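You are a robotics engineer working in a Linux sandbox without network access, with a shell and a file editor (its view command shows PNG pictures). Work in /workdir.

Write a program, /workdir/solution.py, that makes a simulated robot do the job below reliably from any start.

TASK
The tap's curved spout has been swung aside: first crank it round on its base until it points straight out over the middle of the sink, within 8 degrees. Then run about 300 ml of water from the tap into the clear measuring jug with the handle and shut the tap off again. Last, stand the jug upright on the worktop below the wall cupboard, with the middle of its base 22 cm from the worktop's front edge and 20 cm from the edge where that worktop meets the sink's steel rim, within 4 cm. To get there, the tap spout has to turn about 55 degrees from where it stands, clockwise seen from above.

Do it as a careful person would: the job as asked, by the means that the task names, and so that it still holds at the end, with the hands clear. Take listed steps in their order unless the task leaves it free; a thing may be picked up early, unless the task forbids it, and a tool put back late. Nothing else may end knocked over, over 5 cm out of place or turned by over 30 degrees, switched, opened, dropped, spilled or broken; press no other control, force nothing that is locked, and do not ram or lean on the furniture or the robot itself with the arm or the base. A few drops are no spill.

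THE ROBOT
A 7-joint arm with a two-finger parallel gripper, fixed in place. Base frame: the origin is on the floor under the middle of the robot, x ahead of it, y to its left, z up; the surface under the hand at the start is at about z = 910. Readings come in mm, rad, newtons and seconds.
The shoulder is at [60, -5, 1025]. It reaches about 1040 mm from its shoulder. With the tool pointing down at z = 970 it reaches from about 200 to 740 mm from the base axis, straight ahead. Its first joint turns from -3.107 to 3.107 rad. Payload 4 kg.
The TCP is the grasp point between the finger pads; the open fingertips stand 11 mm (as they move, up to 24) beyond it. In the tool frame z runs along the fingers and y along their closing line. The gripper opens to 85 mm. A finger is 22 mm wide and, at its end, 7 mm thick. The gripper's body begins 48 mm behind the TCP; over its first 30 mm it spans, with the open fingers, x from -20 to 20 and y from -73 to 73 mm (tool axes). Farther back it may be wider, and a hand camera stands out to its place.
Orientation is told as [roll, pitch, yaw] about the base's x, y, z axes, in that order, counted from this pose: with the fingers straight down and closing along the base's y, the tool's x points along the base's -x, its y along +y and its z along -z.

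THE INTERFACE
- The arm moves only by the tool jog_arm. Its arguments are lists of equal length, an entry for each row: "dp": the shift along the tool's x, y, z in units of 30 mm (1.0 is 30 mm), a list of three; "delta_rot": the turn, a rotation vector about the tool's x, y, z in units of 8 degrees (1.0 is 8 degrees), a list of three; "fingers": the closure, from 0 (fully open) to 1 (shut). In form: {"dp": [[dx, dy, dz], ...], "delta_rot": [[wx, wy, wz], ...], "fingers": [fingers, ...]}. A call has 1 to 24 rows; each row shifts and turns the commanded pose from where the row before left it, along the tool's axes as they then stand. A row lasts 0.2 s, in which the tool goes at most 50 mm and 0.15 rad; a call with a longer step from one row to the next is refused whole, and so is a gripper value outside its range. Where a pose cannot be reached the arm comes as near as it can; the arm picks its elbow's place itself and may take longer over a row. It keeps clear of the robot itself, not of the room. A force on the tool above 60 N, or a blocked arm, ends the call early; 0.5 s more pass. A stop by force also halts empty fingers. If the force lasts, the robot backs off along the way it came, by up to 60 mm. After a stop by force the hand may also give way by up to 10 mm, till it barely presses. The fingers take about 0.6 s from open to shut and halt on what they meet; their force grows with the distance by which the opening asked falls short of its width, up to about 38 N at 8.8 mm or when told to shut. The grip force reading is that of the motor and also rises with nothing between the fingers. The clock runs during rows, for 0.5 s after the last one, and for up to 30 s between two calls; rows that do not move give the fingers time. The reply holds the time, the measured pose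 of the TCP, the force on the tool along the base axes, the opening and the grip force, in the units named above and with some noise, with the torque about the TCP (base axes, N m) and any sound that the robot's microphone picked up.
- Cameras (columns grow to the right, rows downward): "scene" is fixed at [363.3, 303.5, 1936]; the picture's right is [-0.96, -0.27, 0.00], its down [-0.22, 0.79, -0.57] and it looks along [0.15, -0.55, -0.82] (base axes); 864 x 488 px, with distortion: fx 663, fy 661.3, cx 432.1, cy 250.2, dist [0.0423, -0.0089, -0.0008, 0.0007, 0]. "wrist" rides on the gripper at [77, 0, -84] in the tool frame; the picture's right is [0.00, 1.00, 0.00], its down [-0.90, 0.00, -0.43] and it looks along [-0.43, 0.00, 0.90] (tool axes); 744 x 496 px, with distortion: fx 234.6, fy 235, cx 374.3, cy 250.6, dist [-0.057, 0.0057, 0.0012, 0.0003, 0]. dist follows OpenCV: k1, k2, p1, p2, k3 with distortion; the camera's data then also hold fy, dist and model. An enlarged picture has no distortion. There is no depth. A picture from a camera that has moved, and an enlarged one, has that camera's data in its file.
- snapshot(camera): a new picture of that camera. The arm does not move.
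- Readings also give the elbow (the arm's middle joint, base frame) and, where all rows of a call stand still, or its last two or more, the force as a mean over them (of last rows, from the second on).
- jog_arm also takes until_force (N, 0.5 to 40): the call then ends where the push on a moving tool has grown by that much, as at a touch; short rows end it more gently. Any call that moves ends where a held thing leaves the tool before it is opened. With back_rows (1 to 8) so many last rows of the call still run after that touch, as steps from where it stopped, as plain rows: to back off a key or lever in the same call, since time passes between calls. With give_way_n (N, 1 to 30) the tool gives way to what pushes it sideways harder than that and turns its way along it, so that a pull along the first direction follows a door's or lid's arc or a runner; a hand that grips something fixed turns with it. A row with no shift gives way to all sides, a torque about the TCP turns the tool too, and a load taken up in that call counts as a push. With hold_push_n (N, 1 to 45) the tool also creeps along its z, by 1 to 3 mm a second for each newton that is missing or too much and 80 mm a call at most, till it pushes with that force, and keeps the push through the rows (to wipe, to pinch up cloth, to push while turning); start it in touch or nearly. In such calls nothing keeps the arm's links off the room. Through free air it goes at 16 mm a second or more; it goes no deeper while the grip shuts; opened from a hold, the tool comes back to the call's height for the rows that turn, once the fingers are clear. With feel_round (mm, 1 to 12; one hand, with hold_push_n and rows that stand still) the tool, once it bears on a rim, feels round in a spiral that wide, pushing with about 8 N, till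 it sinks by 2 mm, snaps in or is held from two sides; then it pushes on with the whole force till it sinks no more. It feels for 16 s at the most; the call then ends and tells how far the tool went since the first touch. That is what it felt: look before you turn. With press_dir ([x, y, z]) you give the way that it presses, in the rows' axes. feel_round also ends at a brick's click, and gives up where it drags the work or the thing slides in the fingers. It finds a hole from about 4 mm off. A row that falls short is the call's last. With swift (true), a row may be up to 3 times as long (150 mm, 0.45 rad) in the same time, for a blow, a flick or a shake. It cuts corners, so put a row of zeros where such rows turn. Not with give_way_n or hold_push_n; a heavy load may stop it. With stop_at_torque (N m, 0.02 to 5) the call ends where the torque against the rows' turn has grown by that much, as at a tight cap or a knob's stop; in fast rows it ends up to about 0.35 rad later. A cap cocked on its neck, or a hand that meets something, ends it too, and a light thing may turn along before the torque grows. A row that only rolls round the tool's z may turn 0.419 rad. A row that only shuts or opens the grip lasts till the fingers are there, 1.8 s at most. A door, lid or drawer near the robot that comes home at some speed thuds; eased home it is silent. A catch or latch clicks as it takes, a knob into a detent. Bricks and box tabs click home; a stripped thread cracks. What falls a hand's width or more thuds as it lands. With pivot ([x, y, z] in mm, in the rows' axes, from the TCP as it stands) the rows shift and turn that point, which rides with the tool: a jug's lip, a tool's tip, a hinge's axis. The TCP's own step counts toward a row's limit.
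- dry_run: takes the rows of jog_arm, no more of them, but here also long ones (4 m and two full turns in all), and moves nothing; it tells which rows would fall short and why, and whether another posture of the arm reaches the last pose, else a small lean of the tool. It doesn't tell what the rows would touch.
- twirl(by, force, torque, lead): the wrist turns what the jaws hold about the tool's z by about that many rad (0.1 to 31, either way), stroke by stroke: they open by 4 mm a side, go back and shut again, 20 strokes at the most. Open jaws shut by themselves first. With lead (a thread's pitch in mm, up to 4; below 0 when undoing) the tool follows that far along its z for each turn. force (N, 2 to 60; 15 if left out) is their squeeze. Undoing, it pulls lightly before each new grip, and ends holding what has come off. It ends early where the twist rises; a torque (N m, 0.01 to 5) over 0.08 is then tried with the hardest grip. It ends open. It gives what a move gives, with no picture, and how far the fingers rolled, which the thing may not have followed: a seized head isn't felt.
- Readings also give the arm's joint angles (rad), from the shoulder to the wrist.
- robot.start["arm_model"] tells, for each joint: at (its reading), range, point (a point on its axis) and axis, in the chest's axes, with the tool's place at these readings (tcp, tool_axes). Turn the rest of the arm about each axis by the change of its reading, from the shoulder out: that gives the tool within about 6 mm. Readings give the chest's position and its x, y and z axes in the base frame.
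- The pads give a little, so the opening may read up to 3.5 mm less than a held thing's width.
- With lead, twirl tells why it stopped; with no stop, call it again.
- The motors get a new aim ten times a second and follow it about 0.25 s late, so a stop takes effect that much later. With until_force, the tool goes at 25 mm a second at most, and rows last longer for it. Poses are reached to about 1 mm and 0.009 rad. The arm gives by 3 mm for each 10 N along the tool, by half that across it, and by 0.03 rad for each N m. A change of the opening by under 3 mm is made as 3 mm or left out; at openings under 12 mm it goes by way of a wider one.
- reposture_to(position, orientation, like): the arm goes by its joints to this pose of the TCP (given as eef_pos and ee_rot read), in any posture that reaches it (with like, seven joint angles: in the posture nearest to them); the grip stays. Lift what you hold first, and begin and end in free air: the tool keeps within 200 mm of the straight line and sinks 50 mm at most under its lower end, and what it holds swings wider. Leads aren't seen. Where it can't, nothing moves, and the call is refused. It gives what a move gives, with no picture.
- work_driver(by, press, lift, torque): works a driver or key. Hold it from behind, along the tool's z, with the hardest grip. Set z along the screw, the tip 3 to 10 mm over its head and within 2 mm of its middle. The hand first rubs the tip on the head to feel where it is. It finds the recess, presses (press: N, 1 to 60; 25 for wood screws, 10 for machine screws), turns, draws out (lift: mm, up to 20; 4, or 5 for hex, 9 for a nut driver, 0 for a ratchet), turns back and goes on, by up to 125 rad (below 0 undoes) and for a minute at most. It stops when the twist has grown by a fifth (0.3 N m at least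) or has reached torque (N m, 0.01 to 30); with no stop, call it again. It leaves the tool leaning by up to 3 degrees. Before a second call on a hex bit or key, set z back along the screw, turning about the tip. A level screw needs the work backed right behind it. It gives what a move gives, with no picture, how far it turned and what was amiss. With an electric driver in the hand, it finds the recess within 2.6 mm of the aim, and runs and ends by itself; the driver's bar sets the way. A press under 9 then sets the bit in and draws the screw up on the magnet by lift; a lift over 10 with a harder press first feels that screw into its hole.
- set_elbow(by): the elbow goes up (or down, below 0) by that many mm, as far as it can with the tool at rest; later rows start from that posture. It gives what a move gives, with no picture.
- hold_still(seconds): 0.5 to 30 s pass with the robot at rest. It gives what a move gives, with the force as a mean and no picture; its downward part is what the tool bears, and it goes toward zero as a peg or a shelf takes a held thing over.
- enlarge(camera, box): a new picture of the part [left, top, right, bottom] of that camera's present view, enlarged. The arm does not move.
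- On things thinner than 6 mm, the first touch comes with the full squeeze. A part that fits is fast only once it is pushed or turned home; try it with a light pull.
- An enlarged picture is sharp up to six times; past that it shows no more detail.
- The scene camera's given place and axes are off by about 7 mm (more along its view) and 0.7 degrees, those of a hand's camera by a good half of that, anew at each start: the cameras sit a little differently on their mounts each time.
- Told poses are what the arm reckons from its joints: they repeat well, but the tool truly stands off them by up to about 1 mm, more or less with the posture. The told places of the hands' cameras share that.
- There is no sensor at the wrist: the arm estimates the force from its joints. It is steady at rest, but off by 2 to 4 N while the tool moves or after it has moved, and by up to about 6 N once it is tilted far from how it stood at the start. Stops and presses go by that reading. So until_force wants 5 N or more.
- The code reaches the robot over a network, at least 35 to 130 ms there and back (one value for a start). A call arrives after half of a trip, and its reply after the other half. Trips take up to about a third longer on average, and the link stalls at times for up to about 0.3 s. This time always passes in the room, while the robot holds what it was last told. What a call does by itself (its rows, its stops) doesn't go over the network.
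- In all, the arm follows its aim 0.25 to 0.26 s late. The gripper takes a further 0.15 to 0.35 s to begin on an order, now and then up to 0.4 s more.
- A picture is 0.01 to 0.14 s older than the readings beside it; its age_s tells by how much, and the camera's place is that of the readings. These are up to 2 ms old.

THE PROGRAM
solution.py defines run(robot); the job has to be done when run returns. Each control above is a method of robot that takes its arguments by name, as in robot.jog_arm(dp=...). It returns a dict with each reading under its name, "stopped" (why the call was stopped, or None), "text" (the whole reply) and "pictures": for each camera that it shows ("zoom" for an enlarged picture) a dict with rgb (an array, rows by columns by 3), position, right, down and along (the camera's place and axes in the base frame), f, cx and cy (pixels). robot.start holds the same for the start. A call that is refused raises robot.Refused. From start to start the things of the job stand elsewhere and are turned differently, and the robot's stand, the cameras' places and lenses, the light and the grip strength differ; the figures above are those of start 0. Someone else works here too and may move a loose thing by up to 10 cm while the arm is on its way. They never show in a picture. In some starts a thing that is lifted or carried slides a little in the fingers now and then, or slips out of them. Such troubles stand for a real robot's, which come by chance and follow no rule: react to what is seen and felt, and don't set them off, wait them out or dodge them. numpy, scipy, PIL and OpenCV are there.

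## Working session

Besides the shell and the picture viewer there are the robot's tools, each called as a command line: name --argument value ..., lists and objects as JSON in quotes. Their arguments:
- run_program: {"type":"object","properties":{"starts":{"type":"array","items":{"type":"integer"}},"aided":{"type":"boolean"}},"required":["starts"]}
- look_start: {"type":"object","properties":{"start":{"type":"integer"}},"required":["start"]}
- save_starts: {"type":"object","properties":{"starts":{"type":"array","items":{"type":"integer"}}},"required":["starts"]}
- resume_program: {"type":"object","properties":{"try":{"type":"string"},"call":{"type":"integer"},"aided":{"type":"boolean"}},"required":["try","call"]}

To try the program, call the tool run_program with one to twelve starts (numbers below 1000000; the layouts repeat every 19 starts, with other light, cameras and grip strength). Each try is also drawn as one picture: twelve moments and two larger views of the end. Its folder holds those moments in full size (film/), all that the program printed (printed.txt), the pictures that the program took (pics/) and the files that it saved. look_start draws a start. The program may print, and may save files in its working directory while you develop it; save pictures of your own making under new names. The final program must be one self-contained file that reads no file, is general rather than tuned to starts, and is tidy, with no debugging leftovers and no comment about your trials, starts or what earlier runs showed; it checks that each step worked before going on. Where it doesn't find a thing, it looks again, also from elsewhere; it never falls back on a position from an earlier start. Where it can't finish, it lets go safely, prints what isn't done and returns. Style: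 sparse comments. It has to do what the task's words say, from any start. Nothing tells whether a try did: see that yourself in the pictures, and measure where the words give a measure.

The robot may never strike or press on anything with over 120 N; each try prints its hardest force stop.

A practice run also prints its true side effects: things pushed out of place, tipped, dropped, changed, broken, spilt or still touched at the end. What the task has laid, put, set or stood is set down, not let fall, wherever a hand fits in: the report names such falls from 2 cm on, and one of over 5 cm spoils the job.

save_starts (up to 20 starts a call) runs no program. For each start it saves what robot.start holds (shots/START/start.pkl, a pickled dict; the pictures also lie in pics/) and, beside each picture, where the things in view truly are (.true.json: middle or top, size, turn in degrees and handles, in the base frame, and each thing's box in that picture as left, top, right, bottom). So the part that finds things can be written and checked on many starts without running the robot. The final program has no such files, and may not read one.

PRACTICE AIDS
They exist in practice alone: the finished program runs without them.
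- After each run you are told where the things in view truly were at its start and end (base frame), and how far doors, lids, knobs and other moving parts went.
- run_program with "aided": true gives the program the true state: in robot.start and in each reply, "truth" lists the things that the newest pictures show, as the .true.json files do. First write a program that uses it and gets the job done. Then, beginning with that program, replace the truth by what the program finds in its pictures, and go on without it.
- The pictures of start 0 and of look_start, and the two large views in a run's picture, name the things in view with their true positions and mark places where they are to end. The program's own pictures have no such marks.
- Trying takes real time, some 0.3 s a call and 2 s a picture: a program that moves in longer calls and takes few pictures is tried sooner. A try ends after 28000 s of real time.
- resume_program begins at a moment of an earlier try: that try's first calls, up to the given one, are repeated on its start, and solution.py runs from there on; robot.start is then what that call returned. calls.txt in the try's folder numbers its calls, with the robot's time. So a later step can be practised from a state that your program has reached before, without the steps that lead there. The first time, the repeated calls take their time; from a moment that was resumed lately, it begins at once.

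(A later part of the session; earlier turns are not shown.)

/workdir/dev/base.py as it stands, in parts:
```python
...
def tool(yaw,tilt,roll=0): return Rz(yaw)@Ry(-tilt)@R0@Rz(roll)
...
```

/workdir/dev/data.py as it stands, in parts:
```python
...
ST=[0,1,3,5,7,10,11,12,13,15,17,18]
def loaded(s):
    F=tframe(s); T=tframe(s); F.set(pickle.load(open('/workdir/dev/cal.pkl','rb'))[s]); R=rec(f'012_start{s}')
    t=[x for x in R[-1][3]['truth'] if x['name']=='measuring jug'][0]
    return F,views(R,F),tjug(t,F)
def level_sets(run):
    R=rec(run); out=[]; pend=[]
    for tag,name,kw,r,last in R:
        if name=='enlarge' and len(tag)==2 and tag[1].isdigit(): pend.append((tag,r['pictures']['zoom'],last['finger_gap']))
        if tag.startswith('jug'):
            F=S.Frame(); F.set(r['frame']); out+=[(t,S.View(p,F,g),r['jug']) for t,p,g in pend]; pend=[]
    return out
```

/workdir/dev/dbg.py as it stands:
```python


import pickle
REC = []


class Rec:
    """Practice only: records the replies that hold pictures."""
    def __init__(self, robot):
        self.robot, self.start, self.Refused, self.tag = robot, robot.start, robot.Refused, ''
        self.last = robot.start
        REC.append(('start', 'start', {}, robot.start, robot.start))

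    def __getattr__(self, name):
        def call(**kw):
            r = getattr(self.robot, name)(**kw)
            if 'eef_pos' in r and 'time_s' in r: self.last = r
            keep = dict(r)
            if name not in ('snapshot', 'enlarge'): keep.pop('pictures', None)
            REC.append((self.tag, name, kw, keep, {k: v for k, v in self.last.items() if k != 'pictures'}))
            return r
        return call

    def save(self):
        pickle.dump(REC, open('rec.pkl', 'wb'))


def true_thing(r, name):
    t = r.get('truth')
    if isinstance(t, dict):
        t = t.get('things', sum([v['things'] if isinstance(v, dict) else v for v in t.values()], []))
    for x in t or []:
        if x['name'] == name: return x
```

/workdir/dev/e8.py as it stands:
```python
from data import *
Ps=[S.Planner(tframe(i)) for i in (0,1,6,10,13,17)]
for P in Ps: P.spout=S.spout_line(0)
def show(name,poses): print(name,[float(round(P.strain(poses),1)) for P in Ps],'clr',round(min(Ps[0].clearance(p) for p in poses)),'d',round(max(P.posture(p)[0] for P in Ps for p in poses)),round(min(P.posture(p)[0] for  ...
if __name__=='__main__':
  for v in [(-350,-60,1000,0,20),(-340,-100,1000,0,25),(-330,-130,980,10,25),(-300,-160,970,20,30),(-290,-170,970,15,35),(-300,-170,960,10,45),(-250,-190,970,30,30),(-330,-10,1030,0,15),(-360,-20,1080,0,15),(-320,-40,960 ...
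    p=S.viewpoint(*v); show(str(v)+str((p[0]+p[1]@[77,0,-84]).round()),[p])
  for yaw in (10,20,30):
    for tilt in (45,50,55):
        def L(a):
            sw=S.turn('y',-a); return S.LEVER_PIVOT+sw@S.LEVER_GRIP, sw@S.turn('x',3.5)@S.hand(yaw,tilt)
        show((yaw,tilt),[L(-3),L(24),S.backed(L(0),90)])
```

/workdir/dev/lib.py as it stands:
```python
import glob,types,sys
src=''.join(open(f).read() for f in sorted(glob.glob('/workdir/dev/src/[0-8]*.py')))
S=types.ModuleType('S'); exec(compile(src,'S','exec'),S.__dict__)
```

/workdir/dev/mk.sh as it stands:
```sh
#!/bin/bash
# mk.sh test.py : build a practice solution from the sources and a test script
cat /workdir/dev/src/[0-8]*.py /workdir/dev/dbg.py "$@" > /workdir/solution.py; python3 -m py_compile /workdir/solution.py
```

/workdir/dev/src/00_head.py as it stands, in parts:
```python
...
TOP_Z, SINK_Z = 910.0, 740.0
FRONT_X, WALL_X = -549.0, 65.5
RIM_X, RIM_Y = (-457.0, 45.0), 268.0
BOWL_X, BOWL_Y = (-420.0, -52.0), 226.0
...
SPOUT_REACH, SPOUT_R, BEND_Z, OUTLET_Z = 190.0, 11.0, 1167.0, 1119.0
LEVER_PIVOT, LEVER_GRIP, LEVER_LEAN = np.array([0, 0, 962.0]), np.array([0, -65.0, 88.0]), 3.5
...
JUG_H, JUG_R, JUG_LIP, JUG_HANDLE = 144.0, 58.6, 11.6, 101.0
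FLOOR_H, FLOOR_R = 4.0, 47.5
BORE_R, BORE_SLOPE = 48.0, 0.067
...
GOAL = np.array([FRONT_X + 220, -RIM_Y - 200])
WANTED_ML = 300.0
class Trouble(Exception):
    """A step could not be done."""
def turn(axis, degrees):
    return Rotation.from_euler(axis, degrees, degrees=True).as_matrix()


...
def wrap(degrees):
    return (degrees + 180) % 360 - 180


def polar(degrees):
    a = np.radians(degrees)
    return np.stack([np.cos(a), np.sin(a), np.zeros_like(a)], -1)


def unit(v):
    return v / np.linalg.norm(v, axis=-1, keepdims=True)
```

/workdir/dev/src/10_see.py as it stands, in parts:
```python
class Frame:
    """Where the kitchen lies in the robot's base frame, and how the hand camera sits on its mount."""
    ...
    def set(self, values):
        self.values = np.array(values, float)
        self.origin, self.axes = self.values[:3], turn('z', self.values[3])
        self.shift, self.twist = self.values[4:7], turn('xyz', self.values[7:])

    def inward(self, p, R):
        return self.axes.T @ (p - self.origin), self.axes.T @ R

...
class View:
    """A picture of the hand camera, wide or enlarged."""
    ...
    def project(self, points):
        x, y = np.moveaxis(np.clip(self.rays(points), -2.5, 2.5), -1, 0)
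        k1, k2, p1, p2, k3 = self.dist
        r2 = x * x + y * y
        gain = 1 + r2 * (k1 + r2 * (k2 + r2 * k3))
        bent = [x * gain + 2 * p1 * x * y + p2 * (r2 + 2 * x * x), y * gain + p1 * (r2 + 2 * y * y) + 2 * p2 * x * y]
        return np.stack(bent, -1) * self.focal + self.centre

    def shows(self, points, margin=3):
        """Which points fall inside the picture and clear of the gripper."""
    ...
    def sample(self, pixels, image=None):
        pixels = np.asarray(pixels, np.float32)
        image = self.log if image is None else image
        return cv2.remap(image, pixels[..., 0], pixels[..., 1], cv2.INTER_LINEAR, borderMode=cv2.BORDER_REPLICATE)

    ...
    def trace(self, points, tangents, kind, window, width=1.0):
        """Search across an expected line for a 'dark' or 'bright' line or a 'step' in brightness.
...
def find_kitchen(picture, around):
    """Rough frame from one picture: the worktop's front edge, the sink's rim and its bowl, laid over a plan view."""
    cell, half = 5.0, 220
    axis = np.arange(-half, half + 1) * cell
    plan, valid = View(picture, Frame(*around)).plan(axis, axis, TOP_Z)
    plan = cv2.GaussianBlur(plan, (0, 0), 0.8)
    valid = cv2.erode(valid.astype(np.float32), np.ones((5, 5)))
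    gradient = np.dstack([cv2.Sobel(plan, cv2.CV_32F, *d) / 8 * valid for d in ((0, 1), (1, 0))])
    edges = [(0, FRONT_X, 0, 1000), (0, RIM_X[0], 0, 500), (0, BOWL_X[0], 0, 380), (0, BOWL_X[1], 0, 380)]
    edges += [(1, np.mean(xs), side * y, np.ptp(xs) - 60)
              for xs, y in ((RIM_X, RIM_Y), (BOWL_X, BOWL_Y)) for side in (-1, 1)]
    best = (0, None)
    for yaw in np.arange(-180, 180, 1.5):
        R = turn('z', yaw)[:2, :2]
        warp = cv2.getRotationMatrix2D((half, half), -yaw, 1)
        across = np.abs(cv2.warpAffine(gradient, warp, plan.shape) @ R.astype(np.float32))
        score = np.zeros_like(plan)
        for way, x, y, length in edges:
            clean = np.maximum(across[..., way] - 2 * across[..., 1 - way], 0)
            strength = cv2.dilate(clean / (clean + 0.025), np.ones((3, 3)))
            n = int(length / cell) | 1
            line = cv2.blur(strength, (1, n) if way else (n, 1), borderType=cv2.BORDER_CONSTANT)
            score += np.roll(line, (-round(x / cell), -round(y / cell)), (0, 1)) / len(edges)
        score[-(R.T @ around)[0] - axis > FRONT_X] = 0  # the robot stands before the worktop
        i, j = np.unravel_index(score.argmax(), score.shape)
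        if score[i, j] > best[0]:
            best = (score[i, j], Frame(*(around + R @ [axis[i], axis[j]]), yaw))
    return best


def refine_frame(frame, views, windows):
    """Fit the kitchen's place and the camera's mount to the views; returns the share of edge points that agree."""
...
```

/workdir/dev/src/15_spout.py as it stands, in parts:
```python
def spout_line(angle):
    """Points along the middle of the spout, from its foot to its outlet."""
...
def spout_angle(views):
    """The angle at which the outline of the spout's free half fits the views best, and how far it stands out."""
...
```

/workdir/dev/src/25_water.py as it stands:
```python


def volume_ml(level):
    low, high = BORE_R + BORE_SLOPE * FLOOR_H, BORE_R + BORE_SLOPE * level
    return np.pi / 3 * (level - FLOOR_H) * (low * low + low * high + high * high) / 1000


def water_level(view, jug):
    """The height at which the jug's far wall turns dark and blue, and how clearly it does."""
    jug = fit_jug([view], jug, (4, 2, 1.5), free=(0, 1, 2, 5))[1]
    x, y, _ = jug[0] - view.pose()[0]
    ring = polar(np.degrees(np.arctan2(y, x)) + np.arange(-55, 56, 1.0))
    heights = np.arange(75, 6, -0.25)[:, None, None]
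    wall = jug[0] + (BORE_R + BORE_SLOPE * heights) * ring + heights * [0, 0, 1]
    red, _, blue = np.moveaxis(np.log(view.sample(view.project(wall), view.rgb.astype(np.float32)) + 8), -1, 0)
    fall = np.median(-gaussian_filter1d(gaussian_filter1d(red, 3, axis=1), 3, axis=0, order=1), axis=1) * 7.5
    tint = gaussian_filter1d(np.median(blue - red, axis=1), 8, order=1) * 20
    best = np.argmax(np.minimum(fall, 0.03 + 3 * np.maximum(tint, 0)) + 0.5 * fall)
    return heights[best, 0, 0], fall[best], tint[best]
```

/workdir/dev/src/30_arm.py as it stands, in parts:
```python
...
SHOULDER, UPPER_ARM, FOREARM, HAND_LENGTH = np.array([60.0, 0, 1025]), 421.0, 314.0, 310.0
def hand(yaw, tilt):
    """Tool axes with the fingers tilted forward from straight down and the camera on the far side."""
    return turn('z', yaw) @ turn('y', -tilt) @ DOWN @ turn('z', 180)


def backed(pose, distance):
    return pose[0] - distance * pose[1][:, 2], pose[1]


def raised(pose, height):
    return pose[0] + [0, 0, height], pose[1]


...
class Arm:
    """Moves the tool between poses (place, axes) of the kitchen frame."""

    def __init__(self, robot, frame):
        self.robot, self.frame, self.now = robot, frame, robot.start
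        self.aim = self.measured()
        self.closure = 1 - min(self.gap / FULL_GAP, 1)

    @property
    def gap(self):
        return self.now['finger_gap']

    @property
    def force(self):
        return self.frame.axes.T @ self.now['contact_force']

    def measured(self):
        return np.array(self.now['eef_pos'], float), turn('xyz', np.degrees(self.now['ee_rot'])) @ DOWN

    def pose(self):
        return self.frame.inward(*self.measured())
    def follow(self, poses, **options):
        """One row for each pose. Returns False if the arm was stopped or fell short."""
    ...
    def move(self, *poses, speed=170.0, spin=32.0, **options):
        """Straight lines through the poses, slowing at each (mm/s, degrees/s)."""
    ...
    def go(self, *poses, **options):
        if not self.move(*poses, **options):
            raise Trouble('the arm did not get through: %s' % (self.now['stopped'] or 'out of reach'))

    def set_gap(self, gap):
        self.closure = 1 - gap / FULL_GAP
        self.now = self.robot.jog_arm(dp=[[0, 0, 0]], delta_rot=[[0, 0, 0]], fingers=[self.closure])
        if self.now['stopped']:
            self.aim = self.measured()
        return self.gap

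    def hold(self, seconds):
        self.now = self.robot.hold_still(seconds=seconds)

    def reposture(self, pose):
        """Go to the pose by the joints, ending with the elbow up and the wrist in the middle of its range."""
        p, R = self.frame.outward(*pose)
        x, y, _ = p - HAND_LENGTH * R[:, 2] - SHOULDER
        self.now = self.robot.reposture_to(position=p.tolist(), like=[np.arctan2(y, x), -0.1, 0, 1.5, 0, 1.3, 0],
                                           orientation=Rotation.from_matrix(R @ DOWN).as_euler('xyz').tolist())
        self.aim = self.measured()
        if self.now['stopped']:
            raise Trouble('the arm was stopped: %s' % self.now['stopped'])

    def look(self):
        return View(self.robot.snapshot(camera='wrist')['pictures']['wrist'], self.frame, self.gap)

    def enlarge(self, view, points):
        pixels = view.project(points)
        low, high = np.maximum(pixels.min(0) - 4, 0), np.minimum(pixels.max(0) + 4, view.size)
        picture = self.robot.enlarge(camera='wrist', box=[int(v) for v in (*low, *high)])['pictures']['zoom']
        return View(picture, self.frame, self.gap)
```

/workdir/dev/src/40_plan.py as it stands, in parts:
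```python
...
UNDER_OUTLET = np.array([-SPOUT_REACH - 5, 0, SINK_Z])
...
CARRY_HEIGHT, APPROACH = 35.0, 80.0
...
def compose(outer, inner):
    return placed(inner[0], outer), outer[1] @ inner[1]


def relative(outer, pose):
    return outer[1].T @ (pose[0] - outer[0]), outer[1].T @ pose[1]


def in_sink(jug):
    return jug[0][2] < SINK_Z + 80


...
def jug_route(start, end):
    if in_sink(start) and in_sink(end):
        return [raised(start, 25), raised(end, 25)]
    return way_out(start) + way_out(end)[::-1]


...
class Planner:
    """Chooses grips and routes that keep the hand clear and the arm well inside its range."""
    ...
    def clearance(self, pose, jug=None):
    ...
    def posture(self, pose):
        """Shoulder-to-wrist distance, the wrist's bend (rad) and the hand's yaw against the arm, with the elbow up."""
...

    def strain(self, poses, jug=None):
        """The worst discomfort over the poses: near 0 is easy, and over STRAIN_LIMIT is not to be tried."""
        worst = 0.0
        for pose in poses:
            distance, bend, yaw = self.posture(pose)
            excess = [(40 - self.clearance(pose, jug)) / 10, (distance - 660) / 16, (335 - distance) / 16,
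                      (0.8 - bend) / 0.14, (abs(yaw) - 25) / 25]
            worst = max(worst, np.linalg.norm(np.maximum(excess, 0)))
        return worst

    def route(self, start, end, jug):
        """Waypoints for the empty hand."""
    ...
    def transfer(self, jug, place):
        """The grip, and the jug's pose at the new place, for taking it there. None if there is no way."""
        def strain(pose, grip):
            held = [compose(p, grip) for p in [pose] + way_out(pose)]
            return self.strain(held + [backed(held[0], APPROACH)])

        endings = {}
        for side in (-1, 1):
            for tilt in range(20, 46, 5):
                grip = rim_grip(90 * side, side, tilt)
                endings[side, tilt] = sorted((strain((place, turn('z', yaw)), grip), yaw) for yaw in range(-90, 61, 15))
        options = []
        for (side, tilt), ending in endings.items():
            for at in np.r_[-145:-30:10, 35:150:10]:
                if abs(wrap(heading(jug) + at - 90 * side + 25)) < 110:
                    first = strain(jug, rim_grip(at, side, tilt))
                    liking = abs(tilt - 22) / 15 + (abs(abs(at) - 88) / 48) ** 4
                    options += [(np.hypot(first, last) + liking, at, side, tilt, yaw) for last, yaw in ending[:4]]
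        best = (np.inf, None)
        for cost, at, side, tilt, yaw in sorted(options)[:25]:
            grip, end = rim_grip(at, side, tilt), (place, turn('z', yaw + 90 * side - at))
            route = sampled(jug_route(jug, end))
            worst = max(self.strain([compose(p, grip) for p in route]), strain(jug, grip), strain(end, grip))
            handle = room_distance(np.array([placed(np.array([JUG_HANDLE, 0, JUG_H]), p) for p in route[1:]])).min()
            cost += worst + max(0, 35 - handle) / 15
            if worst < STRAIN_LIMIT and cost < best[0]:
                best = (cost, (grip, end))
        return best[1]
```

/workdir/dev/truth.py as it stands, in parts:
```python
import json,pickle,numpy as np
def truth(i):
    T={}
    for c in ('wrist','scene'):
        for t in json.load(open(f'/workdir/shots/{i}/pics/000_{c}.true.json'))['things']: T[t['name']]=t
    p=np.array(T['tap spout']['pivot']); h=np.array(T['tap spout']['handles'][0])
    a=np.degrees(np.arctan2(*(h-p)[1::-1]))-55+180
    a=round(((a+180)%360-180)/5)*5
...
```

```bash
cd /workdir/dev; cat > src/20_jug.py <<'E'


def rim_curve():
    """Points and tangents of the rim in the jug's frame (origin under its base, x towards the handle)."""
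    angles = np.arange(0, 360, 4.0)
    lip = JUG_LIP * np.exp(-((angles - 180) / 17.5) ** 2)
    points = (JUG_R + lip)[:, None] * polar(angles) + [0, 0, JUG_H]
    return points, unit(np.roll(points, -1, 0) - np.roll(points, 1, 0))


RIM, RIM_TANGENTS = rim_curve()
JUG_OUTLINE = np.vstack([RIM * [1.1, 1.1, 1], RIM * [0.9, 0.9, 0], [(JUG_HANDLE, y, JUG_H) for y in (-20, 20)]])


def placed(points, pose):
    return points @ pose[1].T + pose[0]


def heading(pose):
    return np.degrees(np.arctan2(pose[1][1, 0], pose[1][0, 0]))


def line_strength(middle, left, right):
    """From 0 to 1: how clearly the middle is brighter than both sides."""
    rise = np.maximum(middle - np.maximum(left, right), 0)
    return rise / (rise + 0.03)


def find_jug(view, xs, ys, z):
    """Search for the jug upright on the level z within the ranges xs and ys. Returns (agreement, pose)."""
    cell, reach = 1.5, 45
    axes = [np.arange(low - reach * cell, high + reach * cell, cell) for low, high in (xs, ys)]
    plan, valid = view.plan(*axes, z + JUG_H)
    plan = cv2.GaussianBlur(plan, (0, 0), 0.7)
    votes = np.zeros_like(plan)
    for nx, ny, _ in polar(np.arange(0, 180, 5.0)):
        sides = [cv2.warpAffine(plan, np.float32([[1, 0, k * ny], [0, 1, k * nx]]), plan.shape[::-1])
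                 for k in (-2.5, 2.5)]
        strength = cv2.GaussianBlur(line_strength(plan, *sides) * valid, (0, 0), 0.8)
        for r in (JUG_R / cell, -JUG_R / cell):
            votes += np.roll(strength, (round(r * nx), round(r * ny)), (0, 1))
    votes = votes[reach:-reach, reach:-reach]
    found = []
    for _ in range(3):
        i, j = np.unravel_index(votes.argmax(), votes.shape)
        votes[max(i - 6, 0):i + 7, max(j - 6, 0):j + 7] = 0
        place = np.array([axes[0][i + reach], axes[1][j + reach], z])
        found.append(fit_jug(view, (place, jug_heading(view, place)[0])))
    return max(found, key=lambda fit: fit[0])


def jug_heading(view, place):
    """The jug's axes from its pointed lip and the top of its handle, and by how much that heading beats others."""
    normals = np.cross(RIM_TANGENTS[40:51], [0, 0, 1])
    lip = np.array([[RIM[40:51] + (shift + side) * normals for shift in (-1, 0, 1)] for side in (0, -3.5, 3.5)])
    handle = np.array([[(r, y, JUG_H - 10) for r in range(68, 92, 4)] for y in (-15, -6, 6, 15)], float)
    yaws, scores = np.arange(0, 360, 2.0), []
    for yaw in yaws:
        points = placed(lip, (place, turn('z', yaw)))
        pointed = line_strength(*(view.sample(view.project(p)) for p in points)) * view.shows(points[0])
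        points = placed(handle, (place, turn('z', yaw)))
        shade = view.sample(view.project(points))
        pale = line_strength(0, shade[0] - shade[1], shade[3] - shade[2]) * view.shows(points).all(0)
        scores.append(pointed.mean(1).max() + 0.7 * pale.mean())
    best = yaws[np.argmax(scores)]
    return turn('z', best), max(scores) - np.max(scores, where=np.abs(wrap(yaws - best)) > 25, initial=0)


def fit_jug(view, pose, windows=(5.0, 2.5), free=(0, 1, 5)):
    """Fit the rim to a view, changing the free ones of x, y, z and the turns about them (windows in mm).

    Returns the share of the rim in view that agrees, and the pose.
    """
    free = list(free)
    for window in windows:
        points, centre = placed(RIM, pose), placed(np.array([0, 0, JUG_H]), pose)
        scale = view.focal[0] / np.linalg.norm(centre - view.pose()[0])
        pixels, normals, contrast = view.trace(points, RIM_TANGENTS @ pose[1].T, 'bright',
                                               max(1.5, window * scale), max(0.8, 0.7 * scale))
        motions = [*np.eye(3), *(np.cross(np.radians(axis), points - centre) for axis in np.eye(3))]
        targets = np.array([view.project(points + 0.1 * motion) for motion in motions] + [pixels])
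        seen = view.shows(points, 5)
        shifts = (((targets - view.project(points)) * normals).sum(2).T / scale)[seen & (contrast > 0.01)]
        slopes, wanted, change = 10 * shifts[:, free], shifts[:, -1], np.zeros(6)
        for soft in window * np.geomspace(0.6, 0.2, 10):
            weighted = slopes.T / (soft ** 2 + (wanted - slopes @ change[free]) ** 2)
            change[free] = np.linalg.solve(weighted @ slopes + np.eye(len(free)) / 25, weighted @ wanted)
        axes = Rotation.from_rotvec(change[3:], degrees=True).as_matrix() @ pose[1]
        pose = centre + change[:3] - JUG_H * axes[:, 2], axes
    return np.sum(np.abs(wanted - slopes @ change[free]) < 0.8) / max(seen.sum(), 45), pose


def fit_held_jug(view, tool, expected):
    """As fit_jug, for a jug that may have slid down or swung between the pads."""
    best = (0.0, expected)
    for drop in (0, 9, 18, 27):
        for pitch in (0, -9, 9):
            swing = Rotation.from_rotvec(pitch * tool[1][:, 1], degrees=True).as_matrix()
            guess = tool[0] + swing @ (expected[0] - tool[0]) - [0, 0, drop], swing @ expected[1]
            fit = fit_jug(view, guess, (6, 4, 2), free=range(6))
            if fit[0] > best[0] + 0.06:
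                best = fit
    return best
E
sed -i 's/fit_jug(\[view\], jug/fit_jug(view, jug/' src/25_water.py
cat > e9.py <<'E'
from data import *
import sys
def test(v,c,yaw,z):
    q,j=S.fit_jug(v,(np.r_[c[:2],z],S.turn('z',yaw))); R,m=S.jug_heading(v,j[0]); q,j=S.fit_jug(v,(j[0],R))
    return '%.2f %.2f %4.0f'%(q,m,S.wrap(S.heading(j)-yaw))
for s in ST:
    F,V,(c,yaw)=loaded(s); print(s,' | '.join(k+' '+test(V[k],c,yaw,910) for k in ('A','C','D','Dz')))
for run in ('014_start0','014_start7','014_start13'):
    print(run,' | '.join(tag+' '+test(v,j[0],S.heading(j),740) for tag,v,j in level_sets(run)))
E
python3 e9.py
```

```text
0 A 0.98 1.00   -0 | C 1.00 1.13   -0 | D 0.73 0.03   66 | Dz 0.84 0.03   69
1 A 1.00 1.07   -0 | C 1.00 1.15   -0 | D 1.00 0.57   -1 | Dz 1.00 0.53   -1
3 A 0.98 0.56   -1 | C 1.00 0.87   -0 | D 1.00 0.75   -0 | Dz 1.00 0.80   -0
5 A 1.00 0.57    0 | C 1.00 1.10    0 | D 1.00 1.22    0 | Dz 1.00 1.21    0
7 A 1.00 1.10    1 | C 0.99 1.12    1 | D 1.00 1.25    0 | Dz 1.00 1.28    0
10 A 1.00 0.65   -0 | C 1.00 0.98   -0 | D 1.00 0.67   -1 | Dz 1.00 0.70   -1
11 A 0.97 0.85    0 | C 1.00 0.72   -0 | D 1.00 0.83    0 | Dz 1.00 0.99   -0
12 A 1.00 0.59    0 | C 1.00 0.98   -0 | D 1.00 1.24   -0 | Dz 1.00 1.28   -0
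13 A 1.00 0.58   -0 | C 1.00 0.72    0 | D 0.99 0.56    0 | Dz 1.00 0.66    0
15 A 0.99 1.03   -0 | C 1.00 1.12   -0 | D 0.90 1.03   -0 | Dz 0.91 0.96    0
17 A 0.00 0.06  116 | C 1.00 0.69   -1 | D 1.00 1.09   -1 | Dz 0.97 1.18   -0
18 A 0.99 0.95   -0 | C 1.00 1.10   -0 | D 1.00 0.47    1 | Dz 1.00 0.37    1
014_start0 e0 0.68 0.44   -1 | e1 0.83 0.33    0 | e2 0.48 0.11  -98 | f0 0.70 0.42   -1 | f1 0.82 0.35    0 | f2 0.48 0.11 -102 | g0 0.67 0.52   -1 | g1 0.84 0.38    0 | g2 0.59 0.09 -106
014_start7 e0 0.86 0.13    0 | e1 0.76 0.58    0 | e2 0.42 0.13  131 | f0 0.71 0.00  -26 | f1 0.89 0.52    1 | f2 0.54 0.13  133 | g0 0.82 0.04    0 | g1 0.76 0.44    0 | g2 0.55 0.19  132
014_start13 e0 0.77 0.56   -0 | e1 0.80 0.18    0 | e2 0.87 0.15   -2
```

```bash
cd /workdir/dev; cat > src/25_water.py <<'E'


def volume_ml(level):
    low, high = BORE_R + BORE_SLOPE * FLOOR_H, BORE_R + BORE_SLOPE * level
    return np.pi / 3 * (level - FLOOR_H) * (low * low + low * high + high * high) / 1000


def water_ml(view, jug):
    """The water in the jug, from the height at which its far wall turns darker and bluer; 0 if it nowhere does."""
    jug = fit_jug(view, jug, (4, 2, 1.5), free=(0, 1, 2))[1]
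    x, y, _ = jug[0] - view.pose()[0]
    ring = polar(np.degrees(np.arctan2(y, x)) + np.arange(-55, 56, 1.0))
    heights = np.arange(75, 6, -0.25)[:, None, None]
    wall = jug[0] + (BORE_R + BORE_SLOPE * heights) * ring + heights * [0, 0, 1]
    red, _, blue = np.moveaxis(np.log(view.sample(view.project(wall), view.rgb.astype(np.float32)) + 8), -1, 0)
    darker = -7.5 * np.median(gaussian_filter1d(gaussian_filter1d(red, 3, axis=1), 3, axis=0, order=1), axis=1)
    bluer = 20 * gaussian_filter1d(np.median(blue - red, axis=1), 8, order=1)
    edge = np.maximum(darker, 0) * np.maximum(bluer, 0)
    return volume_ml(heights[edge.argmax(), 0, 0]) if edge.max() > 0.002 else 0.0
E
python3 - <<'E'
s=open('src/30_arm.py').read()
s=s.replace('''    def measured(self):''','''    @property
    def joints(self):
        return self.now['joint angles']

    def measured(self):''')
s=s.replace("like=[np.arctan2(y, x), -0.1, 0, 1.5, 0, 1.3, 0]","like=[np.arctan2(y, x), 0, 0, 1.4, 0, 1.5, 0]")
open('src/30_arm.py','w').write(s)
s=open('src/40_plan.py').read()
s=s.replace('''    def strain(self''','''    def home(self):
        """A pose in free air at which the upper arm stands nearly upright and leans a little forward."""
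        shoulder = self.frame.inward(SHOULDER, np.eye(3))[0]
        return shoulder + [345, -20, 190], hand(0, 0)

    def strain(self''')
open('src/40_plan.py','w').write(s)
E
cat > src/50_job.py <<'E'


def viewpoint(x, y, z, yaw, tilt):
    return np.array([x, y, z], float), hand(yaw, tilt)


FIRST_VIEW = viewpoint(-400, 0, 1250, 0, 25)
SPOUT_VIEWS = [viewpoint(-350, 30, 1230, -15, 45), viewpoint(-320, -190, 1230, 5, 45), viewpoint(-360, -80, 1180, 0, 45)]
WORKTOP_VIEWS = [viewpoint(-420, -250, 1200, -40, 35), viewpoint(-380, -400, 1190, -50, 28),
                 viewpoint(-470, -400, 1180, -15, 40)]
SINK_VIEWS = [viewpoint(-360, -40, 1000, 0, 20), viewpoint(-300, -160, 970, 20, 30), viewpoint(-370, 70, 980, -15, 15),
              viewpoint(-370, 0, 1080, 0, 15)]
WORKTOP = (FRONT_X, -60), (-860, -RIM_Y), TOP_Z
SINK = (BOWL_X[0] + 50, BOWL_X[1] - 50), (50 - BOWL_Y, BOWL_Y - 50), SINK_Z
NARROW_GAP, WIDE_GAP = 38.0, 60.0

# One run of water: lever angles row by row, with the widest one held for some rows in between
OPENING, CLOSING, MAX_HELD = [6, 12, 18, 24], [17, 10, 3, -3.5], 16
RAMP_ROWS, ML_PER_ROW = 4.0, 7.3


def spout_grip(angle):
    return SPOUT_REACH * polar(180 + angle) + [0, 0, 1152], hand(angle - 30, 52)


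def lever_grip(angle, axes):
    swing = turn('y', -angle)
    return LEVER_PIVOT + swing @ LEVER_GRIP, swing @ turn('x', LEVER_LEAN) @ axes


class Job:
    def __init__(self, robot):
        self.robot, self.frame = robot, Frame()
        self.arm, self.plan = Arm(robot, self.frame), Planner(self.frame)
        self.jug = None  # the jug's pose while it stands
        self.grip = None  # the tool's pose in the jug's frame while it is held

    def travel(self, pose, to_work=False):
        """Move the empty hand. Work wants the upper arm leaning forward, where the first joint is far from its ends."""
        if self.arm.move(*self.plan.route(self.arm.pose(), pose, self.jug)):
            if abs(self.arm.joints[2]) < 2.5 and (self.arm.joints[1] > 0.05 or not to_work):
                return
        home = self.plan.home()
        self.arm.go(*self.plan.route(self.arm.pose(), home, self.jug))
        self.arm.raise_elbow()
        self.arm.reposture(home)
        self.arm.go(*self.plan.route(home, pose, self.jug))

    def look_from(self, pose):
        self.travel(pose)
        return self.arm.look()

    def reach_in(self, pose):
        return self.arm.move(pose, speed=25, until_force=8)

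    def let_go(self, gap):
        self.arm.set_gap(gap)
        self.arm.go(backed(self.arm.pose(), APPROACH), speed=80)

    def survey(self):
        """Find the kitchen frame. Returns the views of the spout taken on the way."""
        picture, (place, axes) = self.robot.start['pictures']['wrist'], self.arm.measured()
        for swivel in (40, -40, 80, -80, None):
            self.frame.set(find_kitchen(picture, place[:2]).values)
            views = [View(picture, self.frame)]
            if refine_frame(self.frame, views, (8, 4, 2.5)) > 0.7:
                break
            if swivel is None:
                raise Trouble('the sink was not found')
            self.arm.move(self.frame.inward(place + [0, 0, 20], turn('z', swivel) @ axes))
            picture = self.robot.snapshot(camera='wrist')['pictures']['wrist']
        self.arm.reposture(FIRST_VIEW)
        views.append(self.arm.look())
        refine_frame(self.frame, views, (8, 4))
        views += [self.look_from(pose) for pose in SPOUT_VIEWS[:2]]
        if refine_frame(self.frame, views, (6, 4, 2.5)) < 0.7:
            raise Trouble('the pictures of the sink do not agree')
        return views[2:]

    def measure_spout(self, views=None):
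        views = views or [self.look_from(pose) for pose in SPOUT_VIEWS[:2]]
        angle, margin = spout_angle(views)
        if margin < 1.3:
            angle, margin = spout_angle(views + [self.look_from(SPOUT_VIEWS[2])])
        if margin < 1.1:
            raise Trouble('the spout was not made out')
        self.plan.spout = spout_line(angle)
        return angle

    def turn_spout(self, views=None):
        angle = self.measure_spout(views)
        for _ in range(3):
            if abs(angle) < 5:
                return
            self.arm.set_gap(WIDE_GAP)
            self.travel(backed(spout_grip(angle), APPROACH), to_work=True)
            if self.reach_in(spout_grip(angle)) and 17 < self.arm.set_gap(0) < 27:
                self.arm.follow([spout_grip(a) for a in np.linspace(angle, 0, 2 + int(abs(angle) / 2.5))[1:]])
            self.let_go(WIDE_GAP)
            self.plan.spout = np.vstack([spout_line(a) for a in np.linspace(0, angle, 8)])
            angle = self.measure_spout()
        if abs(angle) > 7:
            raise Trouble('the spout stands %.0f degrees off' % angle)

    def sight_jug(self, pose, region):
        """Look for the jug from one pose. Returns the enlarged view if it is seen standing in the region."""
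        view = self.look_from(pose)
        agreement, jug = find_jug(view, *region)
        if agreement < 0.4:
            return None
        close = self.arm.enlarge(view, placed(JUG_OUTLINE, jug))
        place = fit_jug(close, jug)[1][0]
        axes, margin = jug_heading(close, place)
        if margin < 0.25:
            if self.jug is None or np.linalg.norm(place - self.jug[0]) > 15:
                return None
            axes = self.jug[1]
        agreement, jug = fit_jug(close, (place, axes))
        if agreement < 0.55:
            return None
        self.jug = jug
        return close

    def locate_jug(self):
        on_top, below = [(pose, WORKTOP) for pose in WORKTOP_VIEWS], [(pose, SINK) for pose in SINK_VIEWS]
        order = below + on_top if self.jug is not None and in_sink(self.jug) else on_top + below
        if not any(self.sight_jug(*search) for search in 2 * order):
            raise Trouble('the jug was not found standing')

    def jug_stayed(self):
        agreement, jug = fit_jug(self.arm.look(), self.jug, free=(0, 1))
        if agreement > 0.4:
            self.jug = jug
        return agreement > 0.4

    def pick(self, grip):
        """Pinch the jug's rim, looking twice on the way whether it still stands there."""
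        self.arm.set_gap(NARROW_GAP)
        self.travel(backed(compose(self.jug, grip), APPROACH + 20), to_work=True)
        if not self.jug_stayed():
            return False
        if self.reach_in(backed(compose(self.jug, grip), 55)) and self.jug_stayed():
            if self.reach_in(compose(self.jug, grip)) and 3 < self.arm.set_gap(0) < 12:
                self.grip = relative(self.jug, self.arm.pose())
                return True
        self.let_go(NARROW_GAP)
        return False

    def has_slid(self):
        """Whether the jug has moved in the fingers by too much to carry it on. Keeps track of where it hangs."""
        tool = self.arm.pose()
        expected = compose(tool, inverse(self.grip))
        agreement, jug = fit_held_jug(self.arm.look(), tool, expected)
        grip = relative(jug, tool)
        tilted = np.degrees(np.arccos(min(jug[1][:, 2] @ expected[1][:, 2], 1)))
        if agreement < 0.75 or (grip[0][2] - self.grip[0][2] < 6 and tilted < 8):
            return False
        self.grip = grip
        return True

    def carry(self, end):
        """Take the held jug to its end pose, or set it down short of that if it slides."""
        for pose in jug_route(self.jug, end):
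            arrived = self.arm.move(compose(pose, self.grip), speed=140, spin=30)
            x, y, _ = compose(self.arm.pose(), inverse(self.grip))[0]
            self.jug = np.array([x, y, SINK_Z if y > -BOWL_Y else TOP_Z]), pose[1]
            if self.arm.gap < 2.5:
                self.grip = None
                self.arm.go(raised(self.arm.pose(), 40))
                return
            if not arrived:
                raise Trouble('the arm did not get through with the jug: %s' % (self.arm.now['stopped'] or 'out of reach'))
            if self.has_slid():
                break
        self.set_down()

    def set_down(self):
        """Lower the held jug onto what lies under it until it bears, and let go."""
        if self.arm.move(compose(raised(self.jug, 12), self.grip), speed=70):
            self.arm.move(compose(raised(self.jug, -15), self.grip), speed=10, until_force=6)
        self.grip = None
        self.let_go(NARROW_GAP)

    def bring_jug(self, place):
        """Move the jug until it is seen standing at the place."""
        for _ in range(10):
            if np.linalg.norm(self.jug[0] - place) < 18:
                return
            grip, end = self.plan.transfer(self.jug, place)
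            if self.pick(grip):
                self.carry(end)
            self.locate_jug()
        raise Trouble('the jug could not be brought to its place')

    def lever_angle(self):
        x, _, z = self.arm.pose()[0] - LEVER_PIVOT
        return np.degrees(np.arctan2(-x, z))

    def run_water(self, rows):
        """Run the tap for about so many rows' worth of full flow, and shut it. Returns the rows really run."""
        runs = int(np.ceil(rows / (MAX_HELD + RAMP_ROWS)))
        held = max(0, round(rows / runs - RAMP_ROWS))
        axes = min((hand(yaw, tilt) for yaw in (10, 15, 20) for tilt in (50, 53, 56)),
                   key=lambda axes: self.plan.strain([lever_grip(a, axes) for a in (CLOSING[-1], OPENING[-1])]))
        self.arm.set_gap(NARROW_GAP)
        self.travel(backed(lever_grip(0, axes), APPROACH), to_work=True)
        if not (self.reach_in(lever_grip(0, axes)) and 7 < self.arm.set_gap(0) < 16):
            self.let_go(NARROW_GAP)
            return 0
        shut = self.lever_angle()
        try:
            for _ in range(runs):
                self.arm.follow([lever_grip(a, axes) for a in OPENING + held * OPENING[-1:] + CLOSING])
        finally:
            for angle in (-3.5, -5, -6.5):
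                if self.lever_angle() > shut + 0.2:
                    self.arm.move(lever_grip(angle, axes), speed=60)
            left_open = self.lever_angle() - shut
            self.arm.move(lever_grip(-2, axes))
            self.let_go(NARROW_GAP)
        if left_open > 1:
            raise Trouble('the tap did not shut')
        return runs * (held + RAMP_ROWS)

    def measure_water(self):
        """The water in the jug, once two views agree on it."""
        readings = []
        for pose in 2 * SINK_VIEWS:
            view = self.sight_jug(pose, SINK)
            if view:
                reading = water_ml(view, self.jug)
                agreeing = [other for other in readings if abs(other - reading) < 22]
                if agreeing:
                    return np.mean(agreeing + [reading])
                readings.append(reading)
        raise Trouble('the water level could not be read')

    def fill(self):
        """Run half of the water, see how fast it came, and then run the rest."""
        volume, per_row = 0.0, ML_PER_ROW
        for _ in range(7):
            self.bring_jug(UNDER_OUTLET)
            rows = self.run_water((WANTED_ML - volume if volume else MAX_HELD * ML_PER_ROW + RAMP_ROWS * ML_PER_ROW) / per_row)
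            before, volume = volume, self.measure_water()
            if rows > 15:
                per_row = max((volume - before) / rows, 0.85 * ML_PER_ROW)
            if volume > WANTED_ML - 22:
                break
        print('The jug holds %.0f ml.' % volume)
        return abs(volume - WANTED_ML) < 40

    def stand_clear(self):
        """Put down what is held, open the fingers and draw the hand back."""
        try:
            if self.grip is not None:
                here = self.arm.pose()
                self.arm.move(raised(here, SINK_Z + JUG_H - 40 - here[0][2]), speed=25, until_force=6)
            if self.arm.gap < 30:
                self.let_go(WIDE_GAP)
        except (Trouble, self.robot.Refused) as error:
            print('The hand could not be drawn back: %s' % error)


def run(robot):
    job = Job(robot)
    to_do = ['turn the spout over the sink', 'run 300 ml into the jug', 'stand the jug on the worktop']
    try:
        job.turn_spout(job.survey())
        to_do.pop(0)
        job.locate_jug()
        if job.fill():
            to_do.pop(0)
        job.bring_jug(np.r_[GOAL, TOP_Z])
        to_do.pop()
    except (Trouble, robot.Refused) as error:
        print('Stopped: %s' % error)
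        job.stand_clear()
    print('Not done: %s.' % '; '.join(to_do) if to_do else 'Done.')
E
python3 - <<'E'
s=open('src/40_plan.py').read()
s=s.replace('''def relative(outer, pose):
    return outer[1].T @ (pose[0] - outer[0]), outer[1].T @ pose[1]
''','''def inverse(pose):
    return -pose[1].T @ pose[0], pose[1].T


def relative(outer, pose):
    return compose(inverse(outer), pose)
''')
s=s.replace("taking it there. None if there is no way.","taking it there.").replace('''        return best[1]
''','''        if best[1] is None:
            raise Trouble('the jug is out of reach')
        return best[1]
''')
open('src/40_plan.py','w').write(s)
s=open('src/30_arm.py').read()
s=s.replace('''    def hold(self, seconds):
        self.now = self.robot.hold_still(seconds=seconds)
''','''    def raise_elbow(self):
        self.now = self.robot.set_elbow(by=300)
''')
open('src/30_arm.py','w').write(s)
s=open('src/10_see.py').read()
s=s.replace("    best = (0, None)\n","    best = (-1, None)\n").replace("    return best\n","    return best[1]\n")
open('src/10_see.py','w').write(s)
E
cat > log.py <<'E'


LOG = []
def say(*a):
    LOG.append(' '.join(str(x) for x in a))
def r1(v): return np.round(np.asarray(v, float), 1).tolist()
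def r0(v): return [int(round(x)) for x in v]
def watch(owner, name, tell):
    old = getattr(owner, name) if owner else globals()[name]
    def new(*a, **k):
        out = old(*a, **k); tell(out, *a, **k); return out
    if owner: setattr(owner, name, new)
    else: globals()[name] = new
JOB = []
def true_jug():
    for e in REC[::-1]:
        if e[1] in ('snapshot', 'enlarge'):
            t = true_thing(e[3], 'measuring jug')
            return t
def held_tell(o, view, tool, expected):
    t = true_jug()
    say('  held q%.2f' % o[0], 'drop %.0f' % (relative(o[1], tool)[0][2] - relative(expected, tool)[0][2]), 'tilt %.0f' % np.degrees(np.arccos(min(o[1][1][:, 2] @ expected[1][:, 2], 1))), 'gap', view.gap, ('TRUE top-tcp %.0f tilt %s' % (t['foot_top_z'][1] - tool[0][2], t['tilt'])) if t else '')
    REC.append(('held', 'note', {}, {'expected': expected, 'frame': view.frame.values}, {}))
def water_tell(o, view, jug):
    say('water %.0f' % o); REC.append(('water', 'note', {}, {'jug': jug, 'frame': view.frame.values}, {}))
watch(Job, '__init__', lambda o, self, robot: JOB.append(self))
watch(None, 'spout_angle', lambda o, v: say('spout %.1f m%.2f' % o))
watch(None, 'fit_held_jug', held_tell)
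watch(None, 'water_ml', water_tell)
watch(Job, 'sight_jug', lambda o, self, pose, region: say('sight', r0(pose[0]), (r0(self.jug[0]), round(heading(self.jug))) if o else 'NONE'))
watch(Job, 'jug_stayed', lambda o, self: o or say('MOVED'))
watch(Job, 'pick', lambda o, self, g: say('pick', o, 'at %.0f tilt %.0f' % (np.degrees(np.arctan2(g[0][1], g[0][0])), np.degrees(np.arccos(-g[1][2, 2]))), 'gap', self.arm.gap, 'F', self.arm.now['gripper_force']))
watch(Job, 'has_slid', lambda o, self: o and say('SLID'))
watch(Job, 'run_water', lambda o, self, rows: say('ran %.1f %.1f' % (rows, o)))
watch(Arm, 'raise_elbow', lambda o, self: say('UNWIND', r1(self.joints)))
def follow_tell(o, self, poses, **k):
    if not o:
        why = self.now['stopped'] or [l for l in self.now['text'].split('\n') if 'reach' in l]
        if k.get('until_force') == 6: say('  down', r1(self.pose()[0] - poses[-1][0])[2] - 15, r1(self.force))
        else: say('HALT', str(why)[:110], r0(self.pose()[0]), r1(self.force), r1(self.joints))
    elif k.get('until_force') == 6: say('  NO TOUCH')
watch(Arm, 'follow', follow_tell)
real_run = run


def run(robot):
    robot = Rec(robot)
    try:
        real_run(robot)
    finally:
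        robot.save()
        open('log.txt', 'w').write('\n'.join(LOG) + '\n')
        print(' | '.join(l.strip()[:60] for l in LOG if l.split()[0] in ('MOVED', 'SLID', 'HALT', 'UNWIND', 'NO', 'water', 'spout') or 'NONE' in l))
E
./mk.sh log.py; cat > e8b.py <<'E'
from e8 import *
for n in ('SPOUT_VIEWS','WORKTOP_VIEWS','SINK_VIEWS'):
    for p in getattr(S,n): show(n,[p])
for P in Ps: P.spout=np.vstack([S.spout_line(a) for a in range(0,61,10)]); h=P.home(); print(h[0].round(),round(P.clearance(h)),np.round(P.posture(h),1))
E
python3 e8b.py
```

```text
SPOUT_VIEWS [0.0, 0.1, 0.0, 0.4, 0.0, 1.4] clr 135 d 515 452 bend 0.83
SPOUT_VIEWS [1.5, 1.0, 1.0, 1.3, 0.8, 0.0] clr 93 d 597 491 bend 0.91
SPOUT_VIEWS [1.0, 0.2, 0.3, 0.5, 0.4, 0.6] clr 154 d 484 414 bend 0.72
WORKTOP_VIEWS [0.0, 0.0, 0.0, 0.0, 0.0, 0.4] clr 177 d 559 479 bend 0.99
WORKTOP_VIEWS [0.0, 0.0, 1.4, 0.0, 0.0, 0.0] clr 107 d 682 555 bend 1.17
WORKTOP_VIEWS [1.7, 1.3, 1.1, 1.7, 1.0, 1.0] clr 210 d 612 466 bend 1.08
SINK_VIEWS [0.4, 0.5, 0.1, 0.5, 0.3, 0.5] clr 82 d 473 373 bend 0.72
SINK_VIEWS [1.7, 1.3, 1.3, 1.5, 1.1, 1.9] clr 63 d 537 398 bend 0.54
SINK_VIEWS [0.3, 0.0, 0.0, 0.1, 0.0, 0.9] clr 60 d 467 372 bend 0.76
SINK_VIEWS [0.0, 0.0, 0.0, 0.0, 0.0, 0.0] clr 102 d 531 445 bend 1.1
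[-373.   60. 1215.] 134 [607.8   1.8   3.3]
[-441.   17. 1215.] 172 [607.8   1.8   3.3]
[-491.   68. 1215.] 234 [607.8   1.8   3.3]
[-373.   10. 1215.] 118 [607.8   1.8   3.3]
[-490.   17. 1215.] 213 [607.8   1.8   3.3]
[-423. -140. 1215.] 115 [607.8   1.8   3.3]
```

```bash
cd /workdir && ls dev dev/src runs | head -100 && wc -l dev/src/*.py solution.py && cat dev/mk.sh
```

```text
dev:
b1.py
base.py
cal.pkl
cal.py
data.py
dbg.py
e1.py
e2.py
e3.py
e4.py
e5.py
e6.py
e7.py
e8.py
e8b.py
e9.py
geo.py
h1.py
j1.py
j2.py
joints.py
kin.py
lib.py
log.py
m1.py
m2.py
m3.py
m4.py
m5.py
m6.py
mk.sh
mont.py
s1.py
s2.py
show.py
slide.py
src
t1.py
t2.py
t3.py
t4.py
t5.py
t6.py
truth.py
w1.py
w2.py
w3.py

dev/src:
00_head.py
10_see.py
15_spout.py
20_jug.py
25_water.py
30_arm.py
40_plan.py
50_job.py

runs:
002_start14
003_start0
004_start0
005_start0
006_start0
007_start0
008_start0
009_start0
010_start0
011_start0
012_start0
012_start1
012_start10
012_start11
012_start12
012_start13
012_start15
012_start17
012_start18
012_start3
012_start5
012_start7
013_start0
014_start0
014_start13
014_start7
   58 dev/src/00_head.py
  173 dev/src/10_see.py
   30 dev/src/15_spout.py
  103 dev/src/20_jug.py
   19 dev/src/25_water.py
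  112 dev/src/30_arm.py
  153 dev/src/40_plan.py
  278 dev/src/50_job.py
 1012 solution.py
 1938 total
#!/bin/bash
# mk.sh test.py : build a practice solution from the sources and a test script
cat /workdir/dev/src/[0-8]*.py /workdir/dev/dbg.py "$@" > /workdir/solution.py; python3 -m py_compile /workdir/solution.py
```

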